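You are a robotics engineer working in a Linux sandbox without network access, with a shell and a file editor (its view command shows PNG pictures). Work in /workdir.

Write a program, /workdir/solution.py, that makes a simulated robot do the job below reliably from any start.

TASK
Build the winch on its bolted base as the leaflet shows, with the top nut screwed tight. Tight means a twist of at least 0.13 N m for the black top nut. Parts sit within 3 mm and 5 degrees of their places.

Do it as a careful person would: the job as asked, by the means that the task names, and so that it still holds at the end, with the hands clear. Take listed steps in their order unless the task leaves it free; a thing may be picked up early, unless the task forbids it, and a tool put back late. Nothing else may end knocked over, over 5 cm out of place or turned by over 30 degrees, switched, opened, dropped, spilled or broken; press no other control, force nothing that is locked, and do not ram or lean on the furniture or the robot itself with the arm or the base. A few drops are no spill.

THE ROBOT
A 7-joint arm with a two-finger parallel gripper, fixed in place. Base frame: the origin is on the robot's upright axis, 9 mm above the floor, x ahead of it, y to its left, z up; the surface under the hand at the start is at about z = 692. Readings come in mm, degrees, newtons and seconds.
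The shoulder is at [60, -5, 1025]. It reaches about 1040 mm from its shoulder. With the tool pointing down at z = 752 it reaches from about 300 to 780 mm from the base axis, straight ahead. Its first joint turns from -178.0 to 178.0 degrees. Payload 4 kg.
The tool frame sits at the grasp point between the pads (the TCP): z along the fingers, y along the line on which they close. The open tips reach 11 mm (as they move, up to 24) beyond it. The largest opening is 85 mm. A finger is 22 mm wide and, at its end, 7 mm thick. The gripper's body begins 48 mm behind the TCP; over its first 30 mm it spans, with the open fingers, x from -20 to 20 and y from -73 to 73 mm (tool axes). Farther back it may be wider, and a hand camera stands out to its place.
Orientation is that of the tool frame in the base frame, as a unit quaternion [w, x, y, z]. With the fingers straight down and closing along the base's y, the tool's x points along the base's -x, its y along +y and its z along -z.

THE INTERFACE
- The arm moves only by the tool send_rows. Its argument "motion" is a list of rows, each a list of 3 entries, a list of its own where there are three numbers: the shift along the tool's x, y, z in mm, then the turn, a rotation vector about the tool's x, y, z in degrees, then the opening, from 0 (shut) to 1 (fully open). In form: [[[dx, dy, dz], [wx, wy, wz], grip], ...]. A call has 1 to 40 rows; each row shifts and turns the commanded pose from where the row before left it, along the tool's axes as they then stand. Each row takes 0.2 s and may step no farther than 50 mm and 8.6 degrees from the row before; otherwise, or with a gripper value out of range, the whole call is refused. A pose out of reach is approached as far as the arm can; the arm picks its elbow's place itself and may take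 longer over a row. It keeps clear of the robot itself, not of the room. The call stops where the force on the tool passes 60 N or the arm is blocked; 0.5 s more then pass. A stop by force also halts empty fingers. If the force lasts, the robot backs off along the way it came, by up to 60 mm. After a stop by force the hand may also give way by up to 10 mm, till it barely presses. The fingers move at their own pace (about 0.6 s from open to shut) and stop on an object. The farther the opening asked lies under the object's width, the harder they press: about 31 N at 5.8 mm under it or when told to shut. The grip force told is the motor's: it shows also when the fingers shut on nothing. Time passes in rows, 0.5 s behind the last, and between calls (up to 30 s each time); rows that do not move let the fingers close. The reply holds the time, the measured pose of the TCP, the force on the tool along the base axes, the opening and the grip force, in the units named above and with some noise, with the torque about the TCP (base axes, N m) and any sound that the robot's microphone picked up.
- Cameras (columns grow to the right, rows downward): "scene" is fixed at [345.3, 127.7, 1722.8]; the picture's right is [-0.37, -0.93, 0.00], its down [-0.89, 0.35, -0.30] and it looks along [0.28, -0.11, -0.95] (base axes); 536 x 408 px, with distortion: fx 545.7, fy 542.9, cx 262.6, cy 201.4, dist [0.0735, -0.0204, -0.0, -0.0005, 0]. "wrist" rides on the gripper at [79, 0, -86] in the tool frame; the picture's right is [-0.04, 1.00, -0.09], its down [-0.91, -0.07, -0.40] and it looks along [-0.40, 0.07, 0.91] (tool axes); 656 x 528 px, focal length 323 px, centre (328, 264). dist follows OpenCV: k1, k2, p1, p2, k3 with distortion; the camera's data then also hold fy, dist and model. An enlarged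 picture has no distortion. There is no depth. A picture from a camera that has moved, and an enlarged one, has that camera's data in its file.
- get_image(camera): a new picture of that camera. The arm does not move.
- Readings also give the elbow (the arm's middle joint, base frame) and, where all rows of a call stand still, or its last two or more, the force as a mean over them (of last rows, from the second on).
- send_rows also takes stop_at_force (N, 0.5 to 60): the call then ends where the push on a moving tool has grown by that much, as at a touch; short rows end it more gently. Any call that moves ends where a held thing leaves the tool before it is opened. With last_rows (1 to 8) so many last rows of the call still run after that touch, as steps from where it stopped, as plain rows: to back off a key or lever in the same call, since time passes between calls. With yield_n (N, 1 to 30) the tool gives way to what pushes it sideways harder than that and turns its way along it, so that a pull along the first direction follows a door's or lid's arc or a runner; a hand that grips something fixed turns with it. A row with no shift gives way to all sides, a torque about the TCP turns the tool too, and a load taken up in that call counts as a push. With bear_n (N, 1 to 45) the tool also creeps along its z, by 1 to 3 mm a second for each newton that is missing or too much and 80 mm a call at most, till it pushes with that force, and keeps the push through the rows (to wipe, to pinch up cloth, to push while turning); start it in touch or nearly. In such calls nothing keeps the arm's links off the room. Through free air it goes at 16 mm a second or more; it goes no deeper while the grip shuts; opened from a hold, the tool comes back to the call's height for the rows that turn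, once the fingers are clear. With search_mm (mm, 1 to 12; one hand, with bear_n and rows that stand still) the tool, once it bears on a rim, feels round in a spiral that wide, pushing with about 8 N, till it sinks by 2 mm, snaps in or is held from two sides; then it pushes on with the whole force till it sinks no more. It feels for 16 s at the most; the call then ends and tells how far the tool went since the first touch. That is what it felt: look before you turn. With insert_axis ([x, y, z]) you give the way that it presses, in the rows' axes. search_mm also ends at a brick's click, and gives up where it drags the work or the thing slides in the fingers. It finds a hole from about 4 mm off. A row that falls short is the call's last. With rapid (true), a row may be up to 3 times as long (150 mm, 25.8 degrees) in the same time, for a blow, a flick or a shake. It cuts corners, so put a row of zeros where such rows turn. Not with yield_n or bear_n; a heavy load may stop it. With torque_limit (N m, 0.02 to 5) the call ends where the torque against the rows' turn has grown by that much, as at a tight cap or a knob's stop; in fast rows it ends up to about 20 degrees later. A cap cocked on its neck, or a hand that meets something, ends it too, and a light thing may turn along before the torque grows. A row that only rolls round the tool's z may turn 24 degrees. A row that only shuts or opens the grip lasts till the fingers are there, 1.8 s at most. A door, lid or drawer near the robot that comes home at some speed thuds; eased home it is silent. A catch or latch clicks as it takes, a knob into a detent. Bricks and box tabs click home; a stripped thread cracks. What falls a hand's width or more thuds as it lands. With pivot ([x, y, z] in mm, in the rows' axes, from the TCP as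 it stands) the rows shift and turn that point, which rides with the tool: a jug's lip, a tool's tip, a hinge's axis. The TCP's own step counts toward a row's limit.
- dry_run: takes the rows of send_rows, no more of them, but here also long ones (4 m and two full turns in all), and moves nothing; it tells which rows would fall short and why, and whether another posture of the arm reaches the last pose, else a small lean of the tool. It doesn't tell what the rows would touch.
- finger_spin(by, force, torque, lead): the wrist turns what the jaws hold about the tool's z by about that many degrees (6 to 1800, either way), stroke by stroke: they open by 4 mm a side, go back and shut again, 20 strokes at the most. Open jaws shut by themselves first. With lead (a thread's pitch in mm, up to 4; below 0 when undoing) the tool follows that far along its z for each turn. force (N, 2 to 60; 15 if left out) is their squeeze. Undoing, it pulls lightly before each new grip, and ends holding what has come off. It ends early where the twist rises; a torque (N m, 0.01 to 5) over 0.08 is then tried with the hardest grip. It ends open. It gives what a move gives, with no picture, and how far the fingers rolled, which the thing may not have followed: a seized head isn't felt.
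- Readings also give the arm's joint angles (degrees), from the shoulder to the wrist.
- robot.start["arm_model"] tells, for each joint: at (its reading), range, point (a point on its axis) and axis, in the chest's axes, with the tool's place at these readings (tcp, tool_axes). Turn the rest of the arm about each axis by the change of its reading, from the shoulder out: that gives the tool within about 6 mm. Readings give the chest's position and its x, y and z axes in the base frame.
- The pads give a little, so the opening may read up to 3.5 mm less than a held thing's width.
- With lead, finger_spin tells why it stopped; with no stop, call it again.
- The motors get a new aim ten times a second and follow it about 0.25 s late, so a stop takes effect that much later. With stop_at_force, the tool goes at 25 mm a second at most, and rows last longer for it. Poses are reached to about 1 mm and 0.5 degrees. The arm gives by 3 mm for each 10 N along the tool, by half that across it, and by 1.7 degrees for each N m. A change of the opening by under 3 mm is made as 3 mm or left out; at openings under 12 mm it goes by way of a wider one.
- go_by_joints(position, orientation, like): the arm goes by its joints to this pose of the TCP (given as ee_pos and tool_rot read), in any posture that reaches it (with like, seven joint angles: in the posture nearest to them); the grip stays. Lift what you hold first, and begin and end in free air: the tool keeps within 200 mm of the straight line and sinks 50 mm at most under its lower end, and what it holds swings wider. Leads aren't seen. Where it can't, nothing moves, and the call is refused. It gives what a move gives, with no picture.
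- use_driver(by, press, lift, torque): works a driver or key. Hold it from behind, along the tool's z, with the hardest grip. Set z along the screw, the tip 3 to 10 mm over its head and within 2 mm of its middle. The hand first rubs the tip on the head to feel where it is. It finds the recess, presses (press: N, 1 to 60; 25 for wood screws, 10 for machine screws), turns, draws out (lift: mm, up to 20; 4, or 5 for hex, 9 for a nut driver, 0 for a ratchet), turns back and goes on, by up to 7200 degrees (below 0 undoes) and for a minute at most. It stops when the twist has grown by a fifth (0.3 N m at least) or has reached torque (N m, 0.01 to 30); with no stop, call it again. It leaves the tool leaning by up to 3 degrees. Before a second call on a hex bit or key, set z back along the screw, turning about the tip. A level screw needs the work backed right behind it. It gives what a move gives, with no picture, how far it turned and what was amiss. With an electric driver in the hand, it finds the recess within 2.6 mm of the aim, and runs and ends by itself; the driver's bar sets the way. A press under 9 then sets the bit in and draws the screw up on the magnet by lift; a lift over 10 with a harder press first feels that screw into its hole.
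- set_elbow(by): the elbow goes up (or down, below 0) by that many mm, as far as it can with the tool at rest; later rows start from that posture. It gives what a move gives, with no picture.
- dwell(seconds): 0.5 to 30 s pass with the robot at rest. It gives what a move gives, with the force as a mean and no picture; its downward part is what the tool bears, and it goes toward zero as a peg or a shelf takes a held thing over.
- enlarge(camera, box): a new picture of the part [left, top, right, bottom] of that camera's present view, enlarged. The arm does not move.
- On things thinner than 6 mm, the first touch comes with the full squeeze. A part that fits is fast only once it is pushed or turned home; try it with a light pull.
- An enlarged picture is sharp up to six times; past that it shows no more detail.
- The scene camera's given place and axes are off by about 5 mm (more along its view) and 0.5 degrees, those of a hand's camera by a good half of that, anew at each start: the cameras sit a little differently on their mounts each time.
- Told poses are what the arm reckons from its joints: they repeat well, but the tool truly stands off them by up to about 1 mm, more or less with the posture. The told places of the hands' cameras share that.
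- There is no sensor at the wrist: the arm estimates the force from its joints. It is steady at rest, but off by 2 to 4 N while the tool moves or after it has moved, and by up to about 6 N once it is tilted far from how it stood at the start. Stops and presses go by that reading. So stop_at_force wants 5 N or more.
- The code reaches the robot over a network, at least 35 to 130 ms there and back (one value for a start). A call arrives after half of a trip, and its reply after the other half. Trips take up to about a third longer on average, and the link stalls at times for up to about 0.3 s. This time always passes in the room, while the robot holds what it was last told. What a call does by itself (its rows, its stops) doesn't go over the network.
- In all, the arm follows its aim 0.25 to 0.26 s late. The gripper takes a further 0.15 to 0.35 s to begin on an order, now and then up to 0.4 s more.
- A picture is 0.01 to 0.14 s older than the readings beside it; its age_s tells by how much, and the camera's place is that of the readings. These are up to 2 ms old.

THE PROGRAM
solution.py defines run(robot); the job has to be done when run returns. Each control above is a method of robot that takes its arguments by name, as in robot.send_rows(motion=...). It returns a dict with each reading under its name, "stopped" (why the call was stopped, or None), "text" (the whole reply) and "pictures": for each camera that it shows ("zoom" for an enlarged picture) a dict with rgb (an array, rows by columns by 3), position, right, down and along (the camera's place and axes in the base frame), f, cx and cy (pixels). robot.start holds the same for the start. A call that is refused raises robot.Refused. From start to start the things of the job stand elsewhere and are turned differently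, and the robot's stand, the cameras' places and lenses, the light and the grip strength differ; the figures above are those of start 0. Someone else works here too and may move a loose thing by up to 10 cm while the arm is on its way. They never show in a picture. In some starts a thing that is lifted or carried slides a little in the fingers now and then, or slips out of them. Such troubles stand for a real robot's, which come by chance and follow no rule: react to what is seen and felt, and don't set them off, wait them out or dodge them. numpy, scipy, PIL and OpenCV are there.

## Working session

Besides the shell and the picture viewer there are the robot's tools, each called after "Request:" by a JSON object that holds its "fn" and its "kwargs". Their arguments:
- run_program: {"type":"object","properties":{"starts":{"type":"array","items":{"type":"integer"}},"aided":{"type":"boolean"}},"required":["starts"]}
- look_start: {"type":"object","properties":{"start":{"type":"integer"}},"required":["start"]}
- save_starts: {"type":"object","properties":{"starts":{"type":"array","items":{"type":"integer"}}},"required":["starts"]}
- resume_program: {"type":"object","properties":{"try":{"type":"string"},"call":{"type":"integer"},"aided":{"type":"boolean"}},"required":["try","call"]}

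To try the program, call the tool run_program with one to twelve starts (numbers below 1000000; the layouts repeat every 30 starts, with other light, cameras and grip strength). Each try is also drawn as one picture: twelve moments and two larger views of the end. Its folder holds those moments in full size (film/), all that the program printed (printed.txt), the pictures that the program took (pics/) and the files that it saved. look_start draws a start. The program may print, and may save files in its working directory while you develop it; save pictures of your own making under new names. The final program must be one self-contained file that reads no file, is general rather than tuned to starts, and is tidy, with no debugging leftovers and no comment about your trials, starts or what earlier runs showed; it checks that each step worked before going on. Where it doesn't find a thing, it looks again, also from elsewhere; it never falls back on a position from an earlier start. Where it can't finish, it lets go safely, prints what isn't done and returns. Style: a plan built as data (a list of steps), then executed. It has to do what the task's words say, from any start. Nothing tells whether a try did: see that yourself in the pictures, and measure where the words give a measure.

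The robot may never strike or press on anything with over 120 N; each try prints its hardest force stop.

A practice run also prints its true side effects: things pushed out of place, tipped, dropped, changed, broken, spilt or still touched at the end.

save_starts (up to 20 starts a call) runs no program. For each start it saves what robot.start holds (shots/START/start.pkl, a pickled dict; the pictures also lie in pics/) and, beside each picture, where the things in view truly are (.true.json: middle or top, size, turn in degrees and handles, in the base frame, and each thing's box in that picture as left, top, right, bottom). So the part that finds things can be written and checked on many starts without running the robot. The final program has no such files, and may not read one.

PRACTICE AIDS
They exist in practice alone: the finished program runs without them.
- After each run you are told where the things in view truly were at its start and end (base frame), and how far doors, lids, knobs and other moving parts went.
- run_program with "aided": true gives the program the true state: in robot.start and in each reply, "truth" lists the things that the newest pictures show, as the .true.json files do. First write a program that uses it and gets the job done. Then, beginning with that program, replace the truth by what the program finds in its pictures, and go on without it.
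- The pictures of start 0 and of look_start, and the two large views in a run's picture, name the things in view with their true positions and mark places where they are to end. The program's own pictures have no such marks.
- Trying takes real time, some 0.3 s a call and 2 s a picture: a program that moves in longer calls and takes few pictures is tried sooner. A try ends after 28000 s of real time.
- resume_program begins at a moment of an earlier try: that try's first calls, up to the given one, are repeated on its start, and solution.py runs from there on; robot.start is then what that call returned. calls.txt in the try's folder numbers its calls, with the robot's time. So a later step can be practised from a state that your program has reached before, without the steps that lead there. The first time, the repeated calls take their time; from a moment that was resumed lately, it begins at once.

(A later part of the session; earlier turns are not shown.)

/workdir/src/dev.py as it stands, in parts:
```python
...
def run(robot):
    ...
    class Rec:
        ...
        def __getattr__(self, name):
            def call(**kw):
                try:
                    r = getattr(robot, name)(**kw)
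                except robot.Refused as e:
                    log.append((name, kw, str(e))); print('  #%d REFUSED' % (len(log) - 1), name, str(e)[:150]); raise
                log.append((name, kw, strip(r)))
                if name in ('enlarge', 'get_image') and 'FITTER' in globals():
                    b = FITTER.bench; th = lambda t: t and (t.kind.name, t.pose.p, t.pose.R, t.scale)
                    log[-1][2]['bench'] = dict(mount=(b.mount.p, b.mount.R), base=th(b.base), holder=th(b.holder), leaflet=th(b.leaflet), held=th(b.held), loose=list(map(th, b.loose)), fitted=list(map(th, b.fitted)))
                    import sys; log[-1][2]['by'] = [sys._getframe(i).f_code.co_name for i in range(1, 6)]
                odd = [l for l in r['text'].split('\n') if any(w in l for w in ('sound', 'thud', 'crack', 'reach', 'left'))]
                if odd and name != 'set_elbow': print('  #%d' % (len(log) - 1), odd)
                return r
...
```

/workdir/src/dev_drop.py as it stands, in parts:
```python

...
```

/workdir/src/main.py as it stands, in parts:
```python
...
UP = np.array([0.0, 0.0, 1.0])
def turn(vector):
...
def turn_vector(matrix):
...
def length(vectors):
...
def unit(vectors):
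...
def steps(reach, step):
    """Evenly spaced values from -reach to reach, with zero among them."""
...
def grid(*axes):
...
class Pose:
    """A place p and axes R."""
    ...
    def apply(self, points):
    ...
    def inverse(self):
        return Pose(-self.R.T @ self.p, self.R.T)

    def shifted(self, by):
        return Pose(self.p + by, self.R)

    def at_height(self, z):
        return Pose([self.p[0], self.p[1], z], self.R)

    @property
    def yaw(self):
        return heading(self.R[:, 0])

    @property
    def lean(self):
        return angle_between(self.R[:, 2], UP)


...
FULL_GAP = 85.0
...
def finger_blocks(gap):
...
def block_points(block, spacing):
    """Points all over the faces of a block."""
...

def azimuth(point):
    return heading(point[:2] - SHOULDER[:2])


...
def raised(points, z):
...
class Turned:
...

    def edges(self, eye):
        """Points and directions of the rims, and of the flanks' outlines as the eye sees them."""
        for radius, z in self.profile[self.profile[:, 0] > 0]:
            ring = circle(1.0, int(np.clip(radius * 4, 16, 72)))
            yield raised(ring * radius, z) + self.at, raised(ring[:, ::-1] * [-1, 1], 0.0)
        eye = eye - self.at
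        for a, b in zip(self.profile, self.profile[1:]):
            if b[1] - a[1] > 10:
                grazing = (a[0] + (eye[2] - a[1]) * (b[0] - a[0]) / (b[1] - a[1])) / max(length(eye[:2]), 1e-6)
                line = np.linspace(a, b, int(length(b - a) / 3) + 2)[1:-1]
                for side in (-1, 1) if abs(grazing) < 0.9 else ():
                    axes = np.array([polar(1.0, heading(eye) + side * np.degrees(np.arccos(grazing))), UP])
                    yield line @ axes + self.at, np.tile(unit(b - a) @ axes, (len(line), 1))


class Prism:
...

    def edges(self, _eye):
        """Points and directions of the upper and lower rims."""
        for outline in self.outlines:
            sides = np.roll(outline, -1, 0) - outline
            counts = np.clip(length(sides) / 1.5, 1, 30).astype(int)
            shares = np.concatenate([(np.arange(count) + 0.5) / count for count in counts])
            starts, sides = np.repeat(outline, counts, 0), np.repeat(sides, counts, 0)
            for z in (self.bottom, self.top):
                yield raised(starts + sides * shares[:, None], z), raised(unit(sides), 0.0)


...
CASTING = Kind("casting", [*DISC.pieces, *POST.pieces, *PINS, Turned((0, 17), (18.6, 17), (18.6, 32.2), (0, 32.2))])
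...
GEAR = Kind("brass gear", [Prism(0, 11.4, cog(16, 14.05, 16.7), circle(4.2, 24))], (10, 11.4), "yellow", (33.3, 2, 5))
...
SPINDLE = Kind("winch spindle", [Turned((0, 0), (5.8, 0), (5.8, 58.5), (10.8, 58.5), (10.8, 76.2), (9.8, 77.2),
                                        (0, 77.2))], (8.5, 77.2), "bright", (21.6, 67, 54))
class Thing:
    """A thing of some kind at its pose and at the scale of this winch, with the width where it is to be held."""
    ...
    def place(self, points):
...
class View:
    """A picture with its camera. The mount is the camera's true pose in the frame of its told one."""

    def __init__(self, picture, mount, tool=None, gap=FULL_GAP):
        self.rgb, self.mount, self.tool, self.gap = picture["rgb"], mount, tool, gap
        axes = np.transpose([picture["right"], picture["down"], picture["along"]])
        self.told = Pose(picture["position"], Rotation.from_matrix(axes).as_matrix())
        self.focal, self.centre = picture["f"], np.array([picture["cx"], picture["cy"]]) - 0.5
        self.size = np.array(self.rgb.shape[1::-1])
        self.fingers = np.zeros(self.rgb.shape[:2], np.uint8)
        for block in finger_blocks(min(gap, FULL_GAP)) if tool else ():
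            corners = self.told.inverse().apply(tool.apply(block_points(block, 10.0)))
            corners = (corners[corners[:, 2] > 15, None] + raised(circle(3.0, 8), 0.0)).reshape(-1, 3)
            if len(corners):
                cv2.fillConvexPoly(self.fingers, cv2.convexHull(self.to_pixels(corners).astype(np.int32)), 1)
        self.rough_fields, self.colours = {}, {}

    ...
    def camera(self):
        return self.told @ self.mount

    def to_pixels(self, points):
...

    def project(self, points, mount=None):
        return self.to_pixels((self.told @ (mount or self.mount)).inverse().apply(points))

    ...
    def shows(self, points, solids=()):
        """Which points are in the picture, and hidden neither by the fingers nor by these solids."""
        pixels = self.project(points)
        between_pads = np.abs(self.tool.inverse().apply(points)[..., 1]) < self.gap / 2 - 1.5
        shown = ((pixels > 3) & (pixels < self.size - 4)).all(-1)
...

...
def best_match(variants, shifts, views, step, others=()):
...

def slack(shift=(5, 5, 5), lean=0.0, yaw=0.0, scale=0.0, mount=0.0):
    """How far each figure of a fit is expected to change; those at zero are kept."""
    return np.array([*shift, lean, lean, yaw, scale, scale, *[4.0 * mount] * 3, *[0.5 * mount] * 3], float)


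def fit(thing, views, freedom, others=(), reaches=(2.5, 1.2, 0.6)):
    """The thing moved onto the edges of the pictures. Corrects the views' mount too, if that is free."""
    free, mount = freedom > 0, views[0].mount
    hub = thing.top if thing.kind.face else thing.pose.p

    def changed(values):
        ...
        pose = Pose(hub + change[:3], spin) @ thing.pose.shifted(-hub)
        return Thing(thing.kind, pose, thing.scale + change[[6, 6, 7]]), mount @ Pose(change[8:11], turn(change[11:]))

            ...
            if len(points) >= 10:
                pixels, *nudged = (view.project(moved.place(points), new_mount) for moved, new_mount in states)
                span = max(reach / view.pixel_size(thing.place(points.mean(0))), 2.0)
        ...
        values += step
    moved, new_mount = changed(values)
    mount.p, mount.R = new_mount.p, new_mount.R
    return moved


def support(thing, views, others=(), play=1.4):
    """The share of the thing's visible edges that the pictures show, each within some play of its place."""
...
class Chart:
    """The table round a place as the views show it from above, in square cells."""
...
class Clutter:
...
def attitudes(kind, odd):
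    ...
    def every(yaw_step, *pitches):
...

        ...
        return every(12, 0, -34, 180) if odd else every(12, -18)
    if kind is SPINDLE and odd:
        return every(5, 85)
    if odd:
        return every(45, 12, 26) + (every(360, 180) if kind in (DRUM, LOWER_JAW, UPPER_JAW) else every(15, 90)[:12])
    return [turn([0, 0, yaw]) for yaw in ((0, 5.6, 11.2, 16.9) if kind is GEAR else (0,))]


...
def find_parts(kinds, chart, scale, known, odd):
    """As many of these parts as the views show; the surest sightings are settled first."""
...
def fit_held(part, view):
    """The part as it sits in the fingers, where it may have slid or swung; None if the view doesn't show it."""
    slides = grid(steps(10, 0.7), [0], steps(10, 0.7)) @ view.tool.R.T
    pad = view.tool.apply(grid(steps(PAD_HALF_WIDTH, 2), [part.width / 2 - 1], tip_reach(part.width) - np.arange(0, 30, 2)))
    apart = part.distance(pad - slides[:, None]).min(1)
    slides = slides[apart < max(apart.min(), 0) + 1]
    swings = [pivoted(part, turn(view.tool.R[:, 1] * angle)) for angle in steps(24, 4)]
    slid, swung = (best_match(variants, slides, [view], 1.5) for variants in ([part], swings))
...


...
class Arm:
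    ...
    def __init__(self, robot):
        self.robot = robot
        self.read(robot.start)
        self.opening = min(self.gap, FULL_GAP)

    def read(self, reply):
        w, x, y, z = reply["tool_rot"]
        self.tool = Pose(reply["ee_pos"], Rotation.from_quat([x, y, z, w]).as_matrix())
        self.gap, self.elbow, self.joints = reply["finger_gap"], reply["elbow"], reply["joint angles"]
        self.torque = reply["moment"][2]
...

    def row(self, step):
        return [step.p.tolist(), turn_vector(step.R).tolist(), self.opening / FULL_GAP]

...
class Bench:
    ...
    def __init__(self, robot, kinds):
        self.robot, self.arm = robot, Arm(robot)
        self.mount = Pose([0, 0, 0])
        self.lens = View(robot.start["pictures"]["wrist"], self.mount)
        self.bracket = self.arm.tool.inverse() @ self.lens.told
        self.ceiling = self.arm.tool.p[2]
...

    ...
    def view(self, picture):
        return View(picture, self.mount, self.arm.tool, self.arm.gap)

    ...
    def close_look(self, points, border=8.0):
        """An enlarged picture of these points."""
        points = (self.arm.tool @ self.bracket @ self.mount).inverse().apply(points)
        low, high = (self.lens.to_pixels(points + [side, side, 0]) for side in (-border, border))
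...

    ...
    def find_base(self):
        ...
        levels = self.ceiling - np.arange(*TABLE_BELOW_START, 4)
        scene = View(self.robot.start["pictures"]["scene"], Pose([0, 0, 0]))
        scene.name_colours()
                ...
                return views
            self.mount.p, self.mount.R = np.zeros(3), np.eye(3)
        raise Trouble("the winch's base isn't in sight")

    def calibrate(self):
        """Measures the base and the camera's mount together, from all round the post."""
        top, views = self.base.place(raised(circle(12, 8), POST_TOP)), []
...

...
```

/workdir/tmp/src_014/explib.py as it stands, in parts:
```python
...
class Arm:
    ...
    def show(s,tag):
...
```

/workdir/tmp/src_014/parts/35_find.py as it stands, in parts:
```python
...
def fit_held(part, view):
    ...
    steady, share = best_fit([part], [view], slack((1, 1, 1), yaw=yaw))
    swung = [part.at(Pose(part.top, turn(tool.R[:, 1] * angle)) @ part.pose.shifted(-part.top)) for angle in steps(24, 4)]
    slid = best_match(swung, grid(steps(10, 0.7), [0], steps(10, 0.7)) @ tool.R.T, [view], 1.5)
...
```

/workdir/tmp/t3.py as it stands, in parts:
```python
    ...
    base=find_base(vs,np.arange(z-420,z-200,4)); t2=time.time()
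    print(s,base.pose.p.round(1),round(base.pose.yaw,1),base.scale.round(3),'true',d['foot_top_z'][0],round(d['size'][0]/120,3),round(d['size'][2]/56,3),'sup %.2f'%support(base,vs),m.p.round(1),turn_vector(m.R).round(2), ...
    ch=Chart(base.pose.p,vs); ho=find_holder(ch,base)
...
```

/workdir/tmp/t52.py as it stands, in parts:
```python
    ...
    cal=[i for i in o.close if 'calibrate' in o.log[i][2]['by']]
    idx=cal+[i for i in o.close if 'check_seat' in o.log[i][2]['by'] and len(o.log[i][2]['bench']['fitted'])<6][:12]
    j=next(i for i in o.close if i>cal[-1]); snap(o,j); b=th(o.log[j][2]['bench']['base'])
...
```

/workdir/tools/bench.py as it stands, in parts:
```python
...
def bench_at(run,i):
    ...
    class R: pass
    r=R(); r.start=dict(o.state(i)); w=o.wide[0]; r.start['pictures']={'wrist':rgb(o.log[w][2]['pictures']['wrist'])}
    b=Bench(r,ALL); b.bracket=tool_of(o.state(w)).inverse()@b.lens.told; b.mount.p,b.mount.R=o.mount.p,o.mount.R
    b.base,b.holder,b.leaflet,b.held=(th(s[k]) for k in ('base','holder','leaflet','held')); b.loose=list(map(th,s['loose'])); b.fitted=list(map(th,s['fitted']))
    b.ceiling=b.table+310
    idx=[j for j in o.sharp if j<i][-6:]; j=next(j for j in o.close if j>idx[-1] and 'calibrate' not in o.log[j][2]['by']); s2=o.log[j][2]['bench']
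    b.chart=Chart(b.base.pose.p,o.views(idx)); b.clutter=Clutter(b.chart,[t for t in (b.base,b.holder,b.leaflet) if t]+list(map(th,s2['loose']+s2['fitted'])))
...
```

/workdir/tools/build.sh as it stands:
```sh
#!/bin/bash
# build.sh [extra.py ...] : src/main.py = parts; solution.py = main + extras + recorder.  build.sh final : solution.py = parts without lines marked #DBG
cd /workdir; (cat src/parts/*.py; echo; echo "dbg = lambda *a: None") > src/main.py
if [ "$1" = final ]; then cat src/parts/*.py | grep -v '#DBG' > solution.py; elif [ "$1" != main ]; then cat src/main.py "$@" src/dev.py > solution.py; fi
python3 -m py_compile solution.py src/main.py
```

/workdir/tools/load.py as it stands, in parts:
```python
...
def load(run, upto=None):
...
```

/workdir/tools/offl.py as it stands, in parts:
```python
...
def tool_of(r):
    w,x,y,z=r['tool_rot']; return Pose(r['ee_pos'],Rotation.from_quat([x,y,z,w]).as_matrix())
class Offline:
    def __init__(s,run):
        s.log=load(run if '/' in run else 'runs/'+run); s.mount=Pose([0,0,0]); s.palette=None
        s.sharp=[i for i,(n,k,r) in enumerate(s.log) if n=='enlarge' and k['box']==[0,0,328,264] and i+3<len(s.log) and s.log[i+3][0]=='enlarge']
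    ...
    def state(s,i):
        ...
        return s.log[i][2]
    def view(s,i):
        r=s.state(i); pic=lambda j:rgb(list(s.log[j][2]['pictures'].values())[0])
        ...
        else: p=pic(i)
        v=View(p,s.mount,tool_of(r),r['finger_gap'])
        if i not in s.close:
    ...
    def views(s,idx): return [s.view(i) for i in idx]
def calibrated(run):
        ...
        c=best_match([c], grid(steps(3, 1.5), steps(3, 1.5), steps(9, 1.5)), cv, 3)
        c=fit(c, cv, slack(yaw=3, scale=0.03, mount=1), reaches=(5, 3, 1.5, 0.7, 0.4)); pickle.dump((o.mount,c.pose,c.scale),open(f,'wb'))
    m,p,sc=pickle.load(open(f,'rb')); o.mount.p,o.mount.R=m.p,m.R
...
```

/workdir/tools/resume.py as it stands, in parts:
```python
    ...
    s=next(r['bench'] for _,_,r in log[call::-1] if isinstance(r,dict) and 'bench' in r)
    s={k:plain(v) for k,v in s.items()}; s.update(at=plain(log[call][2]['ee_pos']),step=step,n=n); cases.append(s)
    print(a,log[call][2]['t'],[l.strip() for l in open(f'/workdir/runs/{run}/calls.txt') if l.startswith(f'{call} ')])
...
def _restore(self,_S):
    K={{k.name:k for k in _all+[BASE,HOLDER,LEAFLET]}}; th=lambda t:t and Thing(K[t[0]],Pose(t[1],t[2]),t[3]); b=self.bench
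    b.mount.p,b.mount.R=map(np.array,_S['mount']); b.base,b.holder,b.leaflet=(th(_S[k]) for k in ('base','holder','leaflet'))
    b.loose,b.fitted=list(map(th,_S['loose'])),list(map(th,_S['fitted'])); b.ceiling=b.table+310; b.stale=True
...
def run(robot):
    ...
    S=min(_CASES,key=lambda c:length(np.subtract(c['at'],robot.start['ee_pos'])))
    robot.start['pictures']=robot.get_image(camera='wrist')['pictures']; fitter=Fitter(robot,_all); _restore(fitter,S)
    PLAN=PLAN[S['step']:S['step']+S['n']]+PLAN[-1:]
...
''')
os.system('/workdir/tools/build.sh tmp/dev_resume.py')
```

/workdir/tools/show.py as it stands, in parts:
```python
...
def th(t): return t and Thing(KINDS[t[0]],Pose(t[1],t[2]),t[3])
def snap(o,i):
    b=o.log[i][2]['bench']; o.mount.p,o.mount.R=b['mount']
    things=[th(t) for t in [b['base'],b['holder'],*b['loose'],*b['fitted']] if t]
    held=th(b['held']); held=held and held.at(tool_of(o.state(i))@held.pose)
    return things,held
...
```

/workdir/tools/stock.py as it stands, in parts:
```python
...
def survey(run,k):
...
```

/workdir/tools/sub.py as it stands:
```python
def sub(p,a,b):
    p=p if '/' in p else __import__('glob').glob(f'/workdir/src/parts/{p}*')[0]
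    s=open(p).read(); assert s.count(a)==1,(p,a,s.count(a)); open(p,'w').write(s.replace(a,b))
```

```bash
cd /workdir && cat > tmp/e1.py <<'E'
import sys; sys.path.insert(0,'/workdir/tools')
from sub import sub
sub('10','''def azimuth(point):''','''def small_move(figures):
    return Pose(figures[:3], turn(figures[3:6]))


class Stance:
    """The hand at one reading, set right by the errors: six of the camera's mount, then one of each joint's angle."""

    def __init__(self, reading, model, errors):
        w, x, y, z = reading["tool_rot"]
        self.told = Pose(reading["ee_pos"], Rotation.from_quat([x, y, z, w]).as_matrix())
        self.gap, self.errors = reading["finger_gap"], errors
        link, self.joint_moves = Pose(reading["chest position"]), []
        for axis, point, at, angle in zip(np.array(model["axis"]), model["point"], model["at"], reading["joint angles"]):
            self.joint_moves.append([*np.radians(np.cross(link.apply(point), link.R @ axis)), *link.R @ axis])
            link = link @ Pose(point, turn(axis * (angle - at))) @ Pose(point).inverse()

    @property
    def tool(self):
        return small_move(self.errors[6:] @ self.joint_moves) @ self.told

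    def camera(self, told, more_errors=0.0):
        errors = self.errors + more_errors
        return small_move(errors[6:] @ self.joint_moves) @ told @ small_move(errors)


def azimuth(point):''')
sub('30','''    """A picture with its camera. The mount is the camera's true pose in the frame of its told one."""

    def __init__(self, picture, mount, tool=None, gap=FULL_GAP):
        self.rgb, self.mount, self.tool, self.gap = picture["rgb"], mount, tool, gap
''','''    """A picture with its camera and, if that is the hand's, with the stance in which it was taken."""

    def __init__(self, picture, stance=None):
        self.rgb, self.stance = picture["rgb"], stance
''')
sub('30','''finger_blocks(min(gap, FULL_GAP)) if tool else ():
            corners = self.told.inverse().apply(tool.apply(block_points(block, 10.0)))''','''finger_blocks(min(stance.gap, FULL_GAP)) if stance else ():
            corners = (self.told.inverse() @ stance.told).apply(block_points(block, 10.0))''')
sub('30','''        return self.told @ self.mount
''','''        return self.stance.camera(self.told) if self.stance else self.told
''')
sub('30','''    def project(self, points, mount=None):
        return self.to_pixels((self.told @ (mount or self.mount)).inverse().apply(points))''','''    def project(self, points, more_errors=0.0):
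        return self.to_pixels(self.stance.camera(self.told, more_errors).inverse().apply(points))''')
sub('30','np.abs(self.tool.inverse().apply(points)[..., 1]) < self.gap / 2 - 1.5','np.abs(self.stance.tool.inverse().apply(points)[..., 1]) < self.stance.gap / 2 - 1.5')
sub('30','''scale=0.0, mount=0.0):''','''scale=0.0, mount=0.0, joints=0.0):''')
sub('30','''*[0.5 * mount] * 3], float)''','''*[0.5 * mount] * 3, *[joints] * 7], float)''')
sub('30','''Corrects the views' mount too, if that is free."""
    free, mount = freedom > 0, views[0].mount
''','''Corrects the robot's errors too, where they are free."""
    free = freedom > 0
''')
sub('30','mount @ Pose(change[8:11], turn(change[11:]))','change[8:]')
sub('30','new_mount) for moved, new_mount in states','errors) for moved, errors in states')
sub('30','''    moved, new_mount = changed(values)
    mount.p, mount.R = new_mount.p, new_mount.R
''','''    moved, errors = changed(values)
    views[0].stance.errors += errors
''')
sub('35','''    slides = grid(steps(10, 0.7), [0], steps(10, 0.7)) @ view.tool.R.T
    pad = view.tool.apply(''','''    tool = view.stance.tool
    slides = grid(steps(10, 0.7), [0], steps(10, 0.7)) @ tool.R.T
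    pad = tool.apply(''')
sub('35','turn(view.tool.R[:, 1] * angle)','turn(tool.R[:, 1] * angle)')
sub('40','''        self.robot = robot
''','''        self.robot, self.errors = robot, np.zeros(13)
''')
sub('40','''        w, x, y, z = reply["tool_rot"]
        self.tool = Pose(reply["ee_pos"], Rotation.from_quat([x, y, z, w]).as_matrix())
''','''        self.stance = Stance(reply, self.robot.start["arm_model"], self.errors)
''')
sub('40','''    def row(self, step):''','''    @property
    def tool(self):
        return self.stance.tool

    def row(self, step):''')
sub('50','''        self.mount = Pose([0, 0, 0])
        self.lens = View(robot.start["pictures"]["wrist"], self.mount)
''','''        self.lens = View(robot.start["pictures"]["wrist"])
''')
sub('50','View(picture, self.mount, self.arm.tool, self.arm.gap)','View(picture, self.arm.stance)')
sub('50','(self.arm.tool @ self.bracket @ self.mount)','(self.arm.tool @ self.bracket @ small_move(self.arm.errors))')
sub('50','''["scene"], Pose([0, 0, 0]))''','''["scene"])''')
sub('50','self.mount.p, self.mount.R = np.zeros(3), np.eye(3)','self.arm.errors[:] = 0')
sub('50',"Measures the base and the camera's mount together","Measures the base and the robot's errors together")
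sub('50','slack(yaw=3, scale=0.03, mount=1), reaches=(5, 3, 1.5, 0.7, 0.4)','slack(yaw=3, scale=0.03, mount=1, joints=0.1), reaches=(5, 3, 1.5, 0.7, 0.4)')
# dev tools
sub('src/dev.py','mount=(b.mount.p, b.mount.R)','errors=b.arm.errors.copy()')
sub('tools/offl.py',"s.mount=Pose([0,0,0]); s.palette=None","s.errors=np.zeros(13); s.palette=None; s.model=s.log[0][2].get('arm_model')")
sub('tools/offl.py',"v=View(p,s.mount,tool_of(r),r['finger_gap'])","v=View(p,s.stance(i))")
sub('tools/offl.py',"    def view(s,i):","    def stance(s,i): return Stance(s.state(i),s.model,s.errors)\n    def view(s,i):")
sub('tools/offl.py',"class Offline:","def errors_of(b): return np.array(b['errors']) if 'errors' in b else np.r_[b['mount'][0],turn_vector(np.array(b['mount'][1])),np.zeros(7)]\nclass Offline:")
sub('tools/show.py',"o.mount.p,o.mount.R=b['mount']","o.errors[:]=errors_of(b)")
sub('tools/show.py',"tool_of(o.state(i))@","o.stance(i).tool@")
sub('tools/bench.py',"b.mount.p,b.mount.R=o.mount.p,o.mount.R","b.arm.errors[:]=o.errors")
sub('tools/bench.py',"r.start=dict(o.state(i));","r.start=dict(o.state(i),arm_model=o.model);")
sub('tools/resume.py',"b.mount.p,b.mount.R=map(np.array,_S['mount']);","b.arm.errors[:]=_S['errors'] if 'errors' in _S else np.r_[_S['mount'][0],turn_vector(np.array(_S['mount'][1])),np.zeros(7)];")
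sub('tools/resume.py',"s.update(at=","s.update(model=log[0][2]['arm_model'],at=")
sub('tools/resume.py',"    robot.start['pictures']=robot","    robot.start['arm_model']=S['model']; robot.start['pictures']=robot")
E
python3 tmp/e1.py && tools/build.sh main && grep -n "view\.tool\|view\.gap\|v\.tool" src/parts/*.py tools/*.py; python3 - <<'E'
import pickle
l=pickle.load(open('/workdir/runs/030_start48/log.pkl','rb'))
seen={}
for n,k,r in l:
    if isinstance(r,dict): seen.setdefault(n,set()).add(tuple(r.keys()))
for n in seen: print(n,[[x for x in k if x in('chest position','joint angles','ee_pos')] for k in seen[n]])
print({tuple(r['chest position']) for n,k,r in l if isinstance(r,dict) and 'chest position' in r}.__len__(), l[5][2].get('chest position'))
E
cat > tmp/t53.py <<'E'
import sys; sys.path[:0]=['/workdir/tools']
from show import *
for run in sys.argv[1:]:
    o=Offline(run)
    cal=[i for i in o.close if 'calibrate' in o.log[i][2]['by']]
    test=[i for i in o.close if 'check_seat' in o.log[i][2]['by'] and len(o.log[i][2]['bench']['fitted'])<6][:12]
    picks=[i for i in o.close if o.log[i][2]['by'][2]=='pick'][:13]
    cv=o.views(cal); tv=o.views(test); out=[]
    for jp in (0,.05,.1):
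        snap(o,cal[0]); b=th(o.log[cal[0]][2]['bench']['base']); c=Thing(CASTING,b.pose,b.scale)
        c=best_match([c], grid(steps(3, 1.5), steps(3, 1.5), steps(9, 1.5)), cv, 3)
        c=fit(c, cv, slack(yaw=3, scale=0.03, mount=1,joints=jp), reaches=(5, 3, 1.5, 0.7, 0.4)); d=[]
        for i,v in zip(test,tv):
            others=list(map(th,o.log[i][2]['bench']['fitted']))
            f=fit(best_match([c],grid(steps(3,.5),steps(3,.5),[0]),[v],1,others),[v],slack((5,5,0)),others,reaches=(1.5,.7,.4))
            if support(f,[v],others,play=.3)>.55: d.append(length(f.pose.p-c.pose.p))
        e=[]
        for i in picks:
            k=o.close.index(i); part=th(o.log[i][2]['bench']['loose'][0]); vs=o.views(o.close[k-2:k]); v=o.view(i)
            p=fit(best_match([part],grid(steps(4,1),steps(4,1),steps(4,2)),vs,2),vs,slack()); q=fit(best_match([p],grid(steps(3,.5),steps(3,.5),[0]),[v],1),[v],slack((2,2,0)))
            if support(q,[v],play=.5)>.7: e.append(length(q.pose.p-p.pose.p))
        print(run,jp,'sup %.2f'%support(c,cv,play=.3),'post %.2f %.2f'%(np.mean(d),max(d)),'pick %.2f %.2f'%(np.mean(e),max(e)),c.pose.p.round(1),c.scale[1:].round(3).tolist(),o.errors[:3].round(1),o.errors[6:12].round(2),flush=True)
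E
export OMP_NUM_THREADS=1 OPENBLAS_NUM_THREADS=1; (timeout 560 python3 tmp/t53.py 030_start49 030_start48 030_start35 030_start39 > tmp/o1.txt 2>&1 &  timeout 560 python3 tmp/t53.py 030_start46 030_start33 019_start7 016_start8 > tmp/o2.txt 2>&1; wait); cat tmp/o1.txt tmp/o2.txt
```

```text
start [['ee_pos', 'joint angles', 'chest position']]
send_rows [['ee_pos', 'joint angles', 'chest position'], ['ee_pos', 'joint angles', 'chest position']]
go_by_joints [['ee_pos', 'joint angles', 'chest position']]
enlarge [[], [], [], [], [], [], [], [], [], [], [], [], [], [], [], [], [], [], [], [], [], [], [], [], [], [], [], [], [], [], [], [], [], [], [], [], [], [], [], [], [], [], [], [], [], [], [], [], [], [], [], [], [], [], [], [], [], [], [], [], [], [], [], [], []]
set_elbow [['ee_pos', 'joint angles', 'chest position']]
get_image [[]]
4 None
030_start49 0 sup 0.68 post 0.70 1.91 pick 1.41 2.73 [553.4 158.6 676. ] [0.948, 0.956] [ 0.5 -1.2  1.6] [0. 0. 0. 0. 0. 0.]
030_start49 0.05 sup 0.92 post 0.37 0.88 pick 0.42 0.71 [554.  156.9 677.5] [0.948, 0.956] [ 1.  -0.9  0.9] [ 0.   -0.03  0.13 -0.14  0.09  0.26]
030_start49 0.1 sup 0.92 post 0.33 0.77 pick 0.36 0.55 [554.1 156.8 677.3] [0.948, 0.955] [ 1.1 -0.7  0.7] [ 0.01  0.04  0.16 -0.19  0.08  0.28]
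030_start48 0 sup 0.90 post 0.39 0.88 pick 0.34 0.60 [574.9  -9.7 699.7] [0.929, 1.064] [-1.8 -0.8 -5. ] [0. 0. 0. 0. 0. 0.]
030_start48 0.05 sup 0.94 post 0.26 0.55 pick 0.35 1.01 [575.5 -10.4 699.2] [0.93, 1.067] [-1.7 -1.4 -4.8] [ 0.   -0.06  0.08  0.05 -0.02 -0.11]
030_start48 0.1 sup 0.94 post 0.27 0.57 pick 0.37 0.98 [575.4 -10.4 699.2] [0.93, 1.067] [-1.7 -1.4 -4.8] [ 0.   -0.09  0.09  0.07 -0.02 -0.12]
030_start35 0 sup 0.88 post 0.42 0.99 pick 0.82 1.60 [637.8  12.7 664.5] [1.014, 0.933] [-0.9 -3.1  6.5] [0. 0. 0. 0. 0. 0.]
030_start35 0.05 sup 0.91 post 0.32 0.71 pick 0.41 1.18 [637.3  14.3 665.5] [1.014, 0.933] [-1.5 -2.6  5.7] [-0.   -0.01 -0.08 -0.03 -0.13  0.1 ]
030_start35 0.1 sup 0.91 post 0.31 0.71 pick 0.39 1.19 [637.3  14.4 665.5] [1.014, 0.933] [-1.5 -2.6  5.6] [-0.01 -0.   -0.09 -0.03 -0.13  0.11]
030_start39 0 sup 0.89 post 0.48 0.84 pick 0.28 0.94 [583.5  60.1 658. ] [0.942, 1.063] [-0.6  0.4  2.2] [0. 0. 0. 0. 0. 0.]
030_start39 0.05 sup 0.89 post 0.40 0.60 pick 0.29 0.75 [583.1  60.1 658.3] [0.941, 1.06] [-0.6  0.7  2.1] [ 0.    0.04 -0.01 -0.02  0.    0.06]
030_start39 0.1 sup 0.89 post 0.41 0.61 pick 0.30 0.77 [583.1  60.1 658.2] [0.941, 1.06] [-0.6  0.7  2.1] [ 0.    0.06 -0.01 -0.03  0.    0.06]
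030_start46 0 sup 0.88 post 0.25 0.53 pick 0.26 0.41 [561.9 243.4 756.9] [0.919, 1.101] [-2.6 -0.8 -2.4] [0. 0. 0. 0. 0. 0.]
030_start46 0.05 sup 0.89 post 0.28 0.48 pick 0.25 0.40 [561.9 244.1 756.5] [0.92, 1.102] [-2.8 -0.8 -2.4] [-0.    0.05 -0.05 -0.05 -0.03 -0.01]
030_start46 0.1 sup 0.89 post 0.28 0.47 pick 0.26 0.45 [562.  244.1 756.4] [0.92, 1.102] [-2.8 -0.9 -2.4] [-0.01  0.07 -0.05 -0.06 -0.03 -0.01]
030_start33 0 sup 0.86 post 0.30 0.67 pick 0.47 1.61 [569.2 -21.8 845.6] [1.15, 1.063] [2.2 3.4 2.3] [0. 0. 0. 0. 0. 0.]
030_start33 0.05 sup 0.86 post 0.34 0.70 pick 0.51 1.58 [569.7 -21.1 844.9] [1.152, 1.064] [2.2 3.3 2.4] [-0.    0.08 -0.11 -0.06  0.04 -0.02]
030_start33 0.1 sup 0.86 post 0.36 0.88 pick 0.53 1.38 [569.9 -20.9 844.5] [1.152, 1.064] [2.2 3.2 2.4] [-0.    0.13 -0.15 -0.08  0.05 -0.03]
019_start7 0 sup 0.93 post 0.26 0.42 pick 0.33 1.51 [566.4  42.5 744.9] [1.041, 1.106] [ 2.9 -0.8 10.6] [0. 0. 0. 0. 0. 0.]
019_start7 0.05 sup 0.93 post 0.27 0.47 pick 0.32 0.73 [566.9  42.4 744.7] [1.042, 1.108] [ 2.9 -1.1 10.7] [-0.   -0.06  0.    0.02  0.01 -0.06]
019_start7 0.1 sup 0.93 post 0.27 0.47 pick 0.32 0.81 [566.8  42.4 744.8] [1.042, 1.108] [ 2.9 -1.2 10.7] [-0.   -0.07  0.    0.03  0.01 -0.06]
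016_start8 0 sup 0.87 post 0.34 0.67 pick 0.30 0.46 [643.6 139.7 770.3] [1.147, 1.077] [-2.2  3.8 -4.4] [0. 0. 0. 0. 0. 0.]
016_start8 0.05 sup 0.88 post 0.30 0.64 pick 0.32 0.61 [642.8 140.5 772. ] [1.145, 1.074] [-2.3  4.1 -4.6] [-0.   -0.1  -0.07  0.02 -0.06  0.09]
016_start8 0.1 sup 0.88 post 0.35 0.76 pick 0.39 0.71 [642.6 140.6 772.7] [1.145, 1.074] [-2.4  4.1 -4.8] [ 0.   -0.18 -0.07  0.05 -0.07  0.12]
```

```bash
cd /workdir && cat > tmp/e2.py <<'E'
import sys; sys.path.insert(0,'/workdir/tools')
from sub import sub
sub('50','joints=0.1','joints=0.05')
sub('20','''    def edges(self, _eye):
        """Points and directions of the upper and lower rims."""
        for outline in self.outlines:
            sides = np.roll(outline, -1, 0) - outline
''','''    def edges(self, eye):
        """Points and directions of the upper and lower rims and, for an eye that looks from the side, of the corners."""
        for outline in self.outlines:
            sides = np.roll(outline, -1, 0) - outline
            corners = outline[length(unit(sides) - unit(np.roll(sides, 1, 0))) > 0.5]
            for z in np.linspace(self.bottom, self.top, 5)[1:-1] if abs(unit(eye)[2]) < 0.5 else ():
                yield raised(corners, z), np.tile(UP, (len(corners), 1))
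''')
sub('35','''    if kind is SPINDLE and odd:
        return every(5, 85)
''','''    if kind is SPINDLE and odd:
        return every(5, 85)
    if kind is GEAR and odd:
        return [axes @ turn(UP * spin) for axes in every(45, 12, 26) + every(10, 90)[:18] for spin in (0, 11.2)]
''')
sub('tmp/t53.py',"for jp in (0,.05,.1)","for jp in (0,.05)")
sub('tmp/t53.py',"        e=[]\n","        e=[]; z=[]\n")
sub('tmp/t53.py',"e.append(length(q.pose.p-p.pose.p))","e.append(length(q.pose.p-p.pose.p)); z.append(p.pose.p[2]-c.pose.p[2])")
sub('tmp/t53.py',"c.pose.p.round(1),c.scale[1:].round(3).tolist(),o.errors[:3].round(1),o.errors[6:12].round(2)","np.array([x for x in z if abs(x)<5]).round(1)")
E
python3 tmp/e2.py && tools/build.sh main; cat > tmp/t54.py <<'E'
import sys; sys.path[:0]=['/workdir/tools']
from stock import *
run=sys.argv[1]; kind=globals()[sys.argv[2]]
for k in map(int,sys.argv[3:]):
    o,vs,b=survey(run,k); base=th(b['base']); t=time.time()
    loose=[x for x in map(th,b['loose']) if x.kind is not kind]
    known=[base,th(b['holder']),th(b['leaflet'])]+list(map(th,b['fitted']))+loose
    chart=Chart(base.pose.p,vs); found=find_parts([kind],chart,base.scale,known,True)
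    print(k,'%.0f s'%(time.time()-t),[('*' if x in found else '','%.2f'%v,x.place([0,0,5]).round().tolist(),round(x.pose.lean)) for v,x in sorted(find_parts.seen,key=lambda e:-e[0])[:3]],flush=True)
E
export OMP_NUM_THREADS=1 OPENBLAS_NUM_THREADS=1; (timeout 560 python3 tmp/t53.py 030_start49 030_start48 030_start35 030_start33 016_start8 030_start46 > tmp/o1.txt 2>&1 &  timeout 560 python3 tmp/t54.py 030_start49 GEAR 1 2 3 4 5 6 > tmp/o2.txt 2>&1; wait); cat tmp/o1.txt tmp/o2.txt
```

```text
030_start49 0 sup 0.68 post 0.70 1.91 pick 1.41 2.73 [3.5 1.4]
030_start49 0.05 sup 0.92 post 0.37 0.88 pick 0.42 0.71 [1.3 1.1]
030_start48 0 sup 0.90 post 0.39 0.88 pick 0.34 0.60 [-1.  -0.6 -0.8  0.1 -0.7 -0.4 -0.7  1.  -0.4 -0.3  0.2]
030_start48 0.05 sup 0.94 post 0.26 0.55 pick 0.35 1.01 [-0.3  0.3 -0.2  0.2  0.1  0.3 -0.   0.2 -0.1  0.1  0.7]
030_start35 0 sup 0.88 post 0.42 0.99 pick 0.82 1.60 [-0.2  0.6 -1.2 -0.2  1.3  0.4  0.  -0.1 -0. ]
030_start35 0.05 sup 0.91 post 0.32 0.71 pick 0.41 1.18 [-0.2  0.  -1.  -0.6  0.   0.3 -0.1 -0.2 -0.3  4.8]
030_start33 0 sup 0.86 post 0.30 0.67 pick 0.47 1.61 [1.  1.6 0.2 0.8 1.2 0.9 0.4 0.9 0.4 0.7 0.5]
030_start33 0.05 sup 0.86 post 0.34 0.70 pick 0.51 1.58 [0.7 1.6 0.3 0.8 1.4 1.  0.5 0.9 0.5 0.6 0.5]
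016_start8 0 sup 0.87 post 0.34 0.67 pick 0.30 0.46 [1.1 1.  0.8 1.4 0.9 1.  1.4 0.9 0.9 1.4]
016_start8 0.05 sup 0.88 post 0.30 0.64 pick 0.32 0.61 [0.5 0.5 0.1 1.  0.7 0.7 0.6 0.5 0.3 1.1]
030_start46 0 sup 0.88 post 0.25 0.53 pick 0.26 0.41 [0.8 0.4 0.2 0.3 0.2 0.5 0.3 0.5]
030_start46 0.05 sup 0.89 post 0.28 0.48 pick 0.25 0.40 [0.9 0.4 0.3 0.4 0.4 0.6 0.3 0.6]
1 24 s [('*', '0.71', [533.0, 398.0, 691.0], 90), ('', '0.35', [513.0, 175.0, 690.0], 11), ('', '0.33', [590.0, 185.0, 689.0], 8)]
2 24 s [('*', '0.68', [533.0, 397.0, 692.0], 90), ('', '0.35', [597.0, 141.0, 690.0], 22), ('', '0.29', [547.0, 390.0, 688.0], 94)]
3 24 s [('*', '0.71', [533.0, 398.0, 692.0], 89), ('', '0.36', [513.0, 175.0, 690.0], 10), ('', '0.32', [590.0, 185.0, 689.0], 8)]
4 22 s [('*', '0.66', [533.0, 397.0, 692.0], 90), ('', '0.36', [597.0, 140.0, 690.0], 18), ('', '0.31', [591.0, 184.0, 690.0], 5)]
5 22 s [('*', '0.73', [533.0, 398.0, 692.0], 90), ('', '0.34', [513.0, 175.0, 690.0], 12), ('', '0.28', [590.0, 184.0, 689.0], 6)]
6 21 s [('*', '0.65', [532.0, 398.0, 692.0], 90), ('', '0.29', [590.0, 185.0, 690.0], 4), ('', '0.28', [548.0, 390.0, 689.0], 93)]
```

```bash
cd /workdir; cat > tmp/t55.py <<'E'
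import glob,pickle,numpy as np,re
np.set_printoptions(suppress=True,precision=0)
for d in sorted(glob.glob('runs/0[123]*_start*')):
    if d[5:8] not in ('014','015','016','020','024','030'): continue
    try: l=pickle.load(open(d+'/log.pkl','rb'))
    except Exception: continue
    held=None; t0=None; last=None
    for i,(n,k,r) in enumerate(l):
        if not isinstance(r,dict): continue
        if 'bench' in r:
            b=r['bench']
            if r['by'][2]=='pick': held=b['loose'][0][0]; i0=i
        if n=='send_rows' and last is not None and held:
            g=k['motion'][0][2]*85
            if last[0]-g>4 and abs(last[1]-g)<.1 and (r['finger_gap']-g<3.5 or 'left the tool' in (r.get('stopped') or '')) and not last[2]:
                p0=np.array(l[i0+2][2]['ee_pos']); p=np.array(r['ee_pos'])
                print(d[5:],i,held,'calls after grip',i-i0-2,'t %.1f'%(r['t']-l[i0+2][2]['t']),'moved',(p-p0),'to post %.0f'%np.linalg.norm((p-b['base'][1])[:2]),(r.get('stopped') or '')[:18],len(k['motion']))
        if n=='send_rows': last=(r['finger_gap'],k['motion'][0][2]*85,'left the tool' in (r.get('stopped') or ''))
E
python3 tmp/t55.py
```

```text
015_start3 168 white thrust washer calls after grip 2 t 5.0 moved [113. 137. 119.] to post 6 stopped in row 13: 15
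015_start4 374 feeder arm calls after grip 1 t 1.4 moved [ 0.  0. 20.] to post 195 stopped in row 5:  6
016_start7 72 brass gear calls after grip 2 t 7.2 moved [-112.  366.   62.] to post 43 stopped in row 25: 25
020_start13 451 winch spindle calls after grip 1 t 1.3 moved [-0.  0. 20.] to post 171 stopped in row 5:  6
020_start14 314 feeder arm calls after grip 1 t 1.5 moved [-0. -0. 20.] to post 87 stopped in row 6:  6
020_start15 228 roller bearing calls after grip 2 t 4.8 moved [ 109. -237.  135.] to post 51 stopped in row 12: 18
020_start15 330 black lower jaw calls after grip 2 t 4.3 moved [-49. 156. 157.] to post 34 stopped in row 9:  16
024_start16 455 winch spindle calls after grip 2 t 4.2 moved [-81. 240. 138.] to post 59 stopped in row 10: 16
024_start18 500 winch spindle calls after grip 2 t 4.2 moved [  4.  70. 168.] to post 38 stopped in row 8:  17
024_start18 589 winch spindle calls after grip 2 t 9.1 moved [110. 626.  16.] to post 220 stopped in row 31: 31
024_start18 1531 winch spindle calls after grip 2 t 8.8 moved [-43. 418.  35.] to post 207 stopped in row 28: 32
030_start33 176 roller bearing calls after grip 2 t 2.9 moved [-0. -0. 70.] to post 124 stopped in row 4:  19
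030_start33 290 blue spacer calls after grip 7 t 13.7 moved [ 131. -421.   92.] to post 16 stopped in row 9:  23
030_start33 374 roller bearing calls after grip 2 t 3.6 moved [  30. -101.   94.] to post 121 stopped in row 6:  15
030_start49 103 brass gear calls after grip 2 t 3.9 moved [  33. -128.   88.] to post 161 stopped in row 7:  22
```

```bash
cd /workdir && tools/build.sh src/dev_drop.py
```

```text
(no output)
```

Request:
{"fn": "run_program", "kwargs": {"starts": [32,37,40,42,44,51], "aided": true}}

```text
start 32: the simulator could not run this start; take another

start 37: the simulator could not run this start; take another

start 40: the program ran to its end; ended at 1298 s after 973 calls; force stops 0; side effects: wi washer was dropped, not set down; picture: runs/031_start40/film.png
truly, at the start (base frame, mm): brass gear middle [568.0, 196.0, 739.0], turned 163.0 degrees; brass gear middle [683.0, -66.0, 739.0], turned 93.0 degrees; white thrust washer middle [499.0, -207.0, 753.0], turned -84.0 degrees; roller bearing middle [515.0, 210.0, 741.0], turned 165.0 degrees; roller bearing middle [506.0, 108.0, 741.0], turned -170.0 degrees; blue spacer middle [728.0, 165.0, 738.0], turned 51.0 degrees; winch drum middle [647.0, 76.0, 760.0], turned -110.0 degrees; black lower jaw middle [291.0, -218.0, 740.0], turned 106.0 degrees; red stripper ring middle [694.0, -139.0, 737.0], turned -92.0 degrees; silver upper jaw middle [668.0, -240.0, 739.0], turned -103.0 degrees; feeder arm middle [556.0, -433.0, 738.0], turned 105.0 degrees; winch spindle middle [579.0, -257.0, 770.0], turned -169.0 degrees; black top nut middle [340.0, 96.0, 739.0], turned 15.0 degrees
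truly, at the end (base frame, mm): brass gear middle [570.0, -118.0, 757.0], turned 105.0 degrees; brass gear middle [580.0, -40.0, 757.0], turned 23.0 degrees; white thrust washer middle [575.0, -79.0, 766.0], turned -113.0 degrees; roller bearing middle [597.0, -727.0, 713.0], turned -77.0 degrees; blue spacer middle [728.0, 165.0, 738.0], turned 51.0 degrees; winch drum middle [565.0, 209.0, 760.0], turned -94.0 degrees; black lower jaw middle [291.0, -218.0, 740.0], turned 106.0 degrees; red stripper ring middle [694.0, -139.0, 737.0], turned -92.0 degrees; silver upper jaw middle [668.0, -240.0, 739.0], turned -103.0 degrees; feeder arm middle [549.0, -441.0, 738.0], turned 94.0 degrees; winch spindle middle [579.0, -257.0, 770.0], turned -169.0 degrees; black top nut middle [340.0, 96.0, 739.0], turned 15.0 degrees; bottle cap middle [699.0, -404.0, 917.0], turned -21.0 degrees; wooden parts holder middle [474.0, -286.0, 752.0], turned -108.0 degrees; vinegar bottle middle [699.0, -404.0, 828.0], turned -21.0 degrees; winch leaflet middle [870.0, -133.0, 867.0], turned -95.0 degrees
                                                                                                                                                                                                                                                                                                                                                                                                                                                                                                                                                                                                                                                                                                                                                                                                                                                                                                                                                                                                                                                                                                                                                                                                                                                                                                                                             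                                                                                                                                                                                                                                                                                                                                                                                                                                                                                                                                                                                                                                                                                                                                                                                                                                                                                                                                                                                                                                                                                                                                                                                                                              
real 1412 s, cpu 480 s

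start 42: the simulator could not run this start; take another

start 44: the program ran to its end; ended at 799 s after 510 calls; force stops 0; side effects: none; picture: runs/031_start44/film.png
truly, at the start (base frame, mm): brass gear middle [699.0, 147.0, 809.0], turned 144.0 degrees; brass gear middle [766.0, -106.0, 809.0], turned 129.0 degrees; white thrust washer middle [529.0, -280.0, 825.0], turned -82.0 degrees; roller bearing middle [417.0, -146.0, 811.0], turned -149.0 degrees; roller bearing middle [559.0, 5.0, 811.0], turned -96.0 degrees; blue spacer middle [833.0, 131.0, 808.0], turned -161.0 degrees; winch drum middle [708.0, 43.0, 834.0], turned -120.0 degrees; black lower jaw middle [673.0, -456.0, 811.0], turned 97.0 degrees; red stripper ring middle [487.0, 219.0, 808.0], turned 14.0 degrees; silver upper jaw middle [655.0, -305.0, 809.0], turned -168.0 degrees; feeder arm middle [736.0, -128.0, 814.0], turned -19.0 degrees; winch spindle middle [484.0, -163.0, 845.0], turned 155.0 degrees; black top nut middle [472.0, 85.0, 810.0], turned -49.0 degrees
truly, at the end (base frame, mm): brass gear middle [624.0, -166.0, 830.0], turned -173.0 degrees; brass gear middle [635.0, -91.0, 830.0], turned -105.0 degrees; white thrust washer middle [446.0, -21.0, 805.0], turned -44.0 degrees; roller bearing middle [417.0, -146.0, 811.0], turned -149.0 degrees; roller bearing middle [559.0, 5.0, 811.0], turned -96.0 degrees; blue spacer middle [833.0, 131.0, 808.0], turned -161.0 degrees; winch drum middle [708.0, 43.0, 834.0], turned -120.0 degrees; black lower jaw middle [673.0, -456.0, 811.0], turned 97.0 degrees; red stripper ring middle [487.0, 219.0, 808.0], turned 14.0 degrees; silver upper jaw middle [655.0, -305.0, 809.0], turned -168.0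 degrees; feeder arm middle [736.0, -128.0, 814.0], turned -19.0 degrees; winch spindle middle [484.0, -163.0, 845.0], turned 155.0 degrees; black top nut middle [472.0, 85.0, 810.0], turned -49.0 degrees
                                                                                                                                                                                                                                                                                                                                                                                                                                                                                                                                                                                                                                                                                                                                                                                                                                                                                                                                                                                                                                                                                                                                                                                                                                                                                                                                                                                                                                                                                                                                                                                                                                                                                                                                                                                                                                                                                                                                                                                                                                                                                                                                                                                                                                                                                   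                                                                                                                                                                                                                                                                                         
real 848 s, cpu 263 s

start 51: the program ran to its end; ended at 1625 s after 1426 calls; force stops 0; side effects: wi drum was dropped, not set down; picture: runs/031_start51/film.png
truly, at the start (base frame, mm): brass gear middle [803.0, -60.0, 746.0], turned -56.0 degrees; brass gear middle [713.0, 333.0, 746.0], turned -25.0 degrees; white thrust washer middle [608.0, -120.0, 761.0], turned -118.0 degrees; roller bearing middle [609.0, 269.0, 748.0], turned 117.0 degrees; roller bearing middle [733.0, -125.0, 748.0], turned -146.0 degrees; winch drum middle [780.0, 246.0, 768.0], turned -161.0 degrees; black lower jaw middle [720.0, -239.0, 747.0], turned 20.0 degrees; red stripper ring middle [780.0, 108.0, 744.0], turned -140.0 degrees; silver upper jaw middle [478.0, -106.0, 746.0], turned 67.0 degrees; feeder arm middle [601.0, 12.0, 753.0], turned 174.0 degrees; winch spindle middle [651.0, -185.0, 778.0], turned -84.0 degrees; black top nut middle [519.0, 112.0, 746.0], turned -44.0 degrees; wooden parts holder middle [594.0, -195.0, 760.0], turned -101.0 degrees
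truly, at the end (base frame, mm): winch drum middle [670.0, 34.0, 789.0], turned 174.0 degrees; black lower jaw middle [671.0, 35.0, 823.0], turned 37.0 degrees; red stripper ring middle [722.0, 66.0, 773.0], turned -150.0 degrees; silver upper jaw middle [478.0, -106.0, 746.0], turned 67.0 degrees; feeder arm middle [568.0, -84.0, 750.0], turned 159.0 degrees; winch spindle middle [651.0, -185.0, 778.0], turned -84.0 degrees; black top nut middle [519.0, 112.0, 746.0], turned -44.0 degrees; wooden parts holder middle [594.0, -195.0, 760.0], turned -101.0 degrees; bottle cap middle [460.0, 276.0, 924.0], turned -9.0 degrees; winch leaflet middle [958.0, -8.0, 877.0], turned -91.0 degrees
                                                                                                                                                                                                                                                                                                                                                                                                                                                                                                                                                                                                                                                                                                                                                                                                                                                                                                                                                                                                                                                                                                                                                                                                                                                                                                                                                                                                                                                                                                                                                                                                                                                                                                                                                                     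                                                                                                                                                                                                                                                                                                                                                                                                                                                                                                                                                                                                                                                                                                                                                                                                      
real 1472 s, cpu 310 s
```

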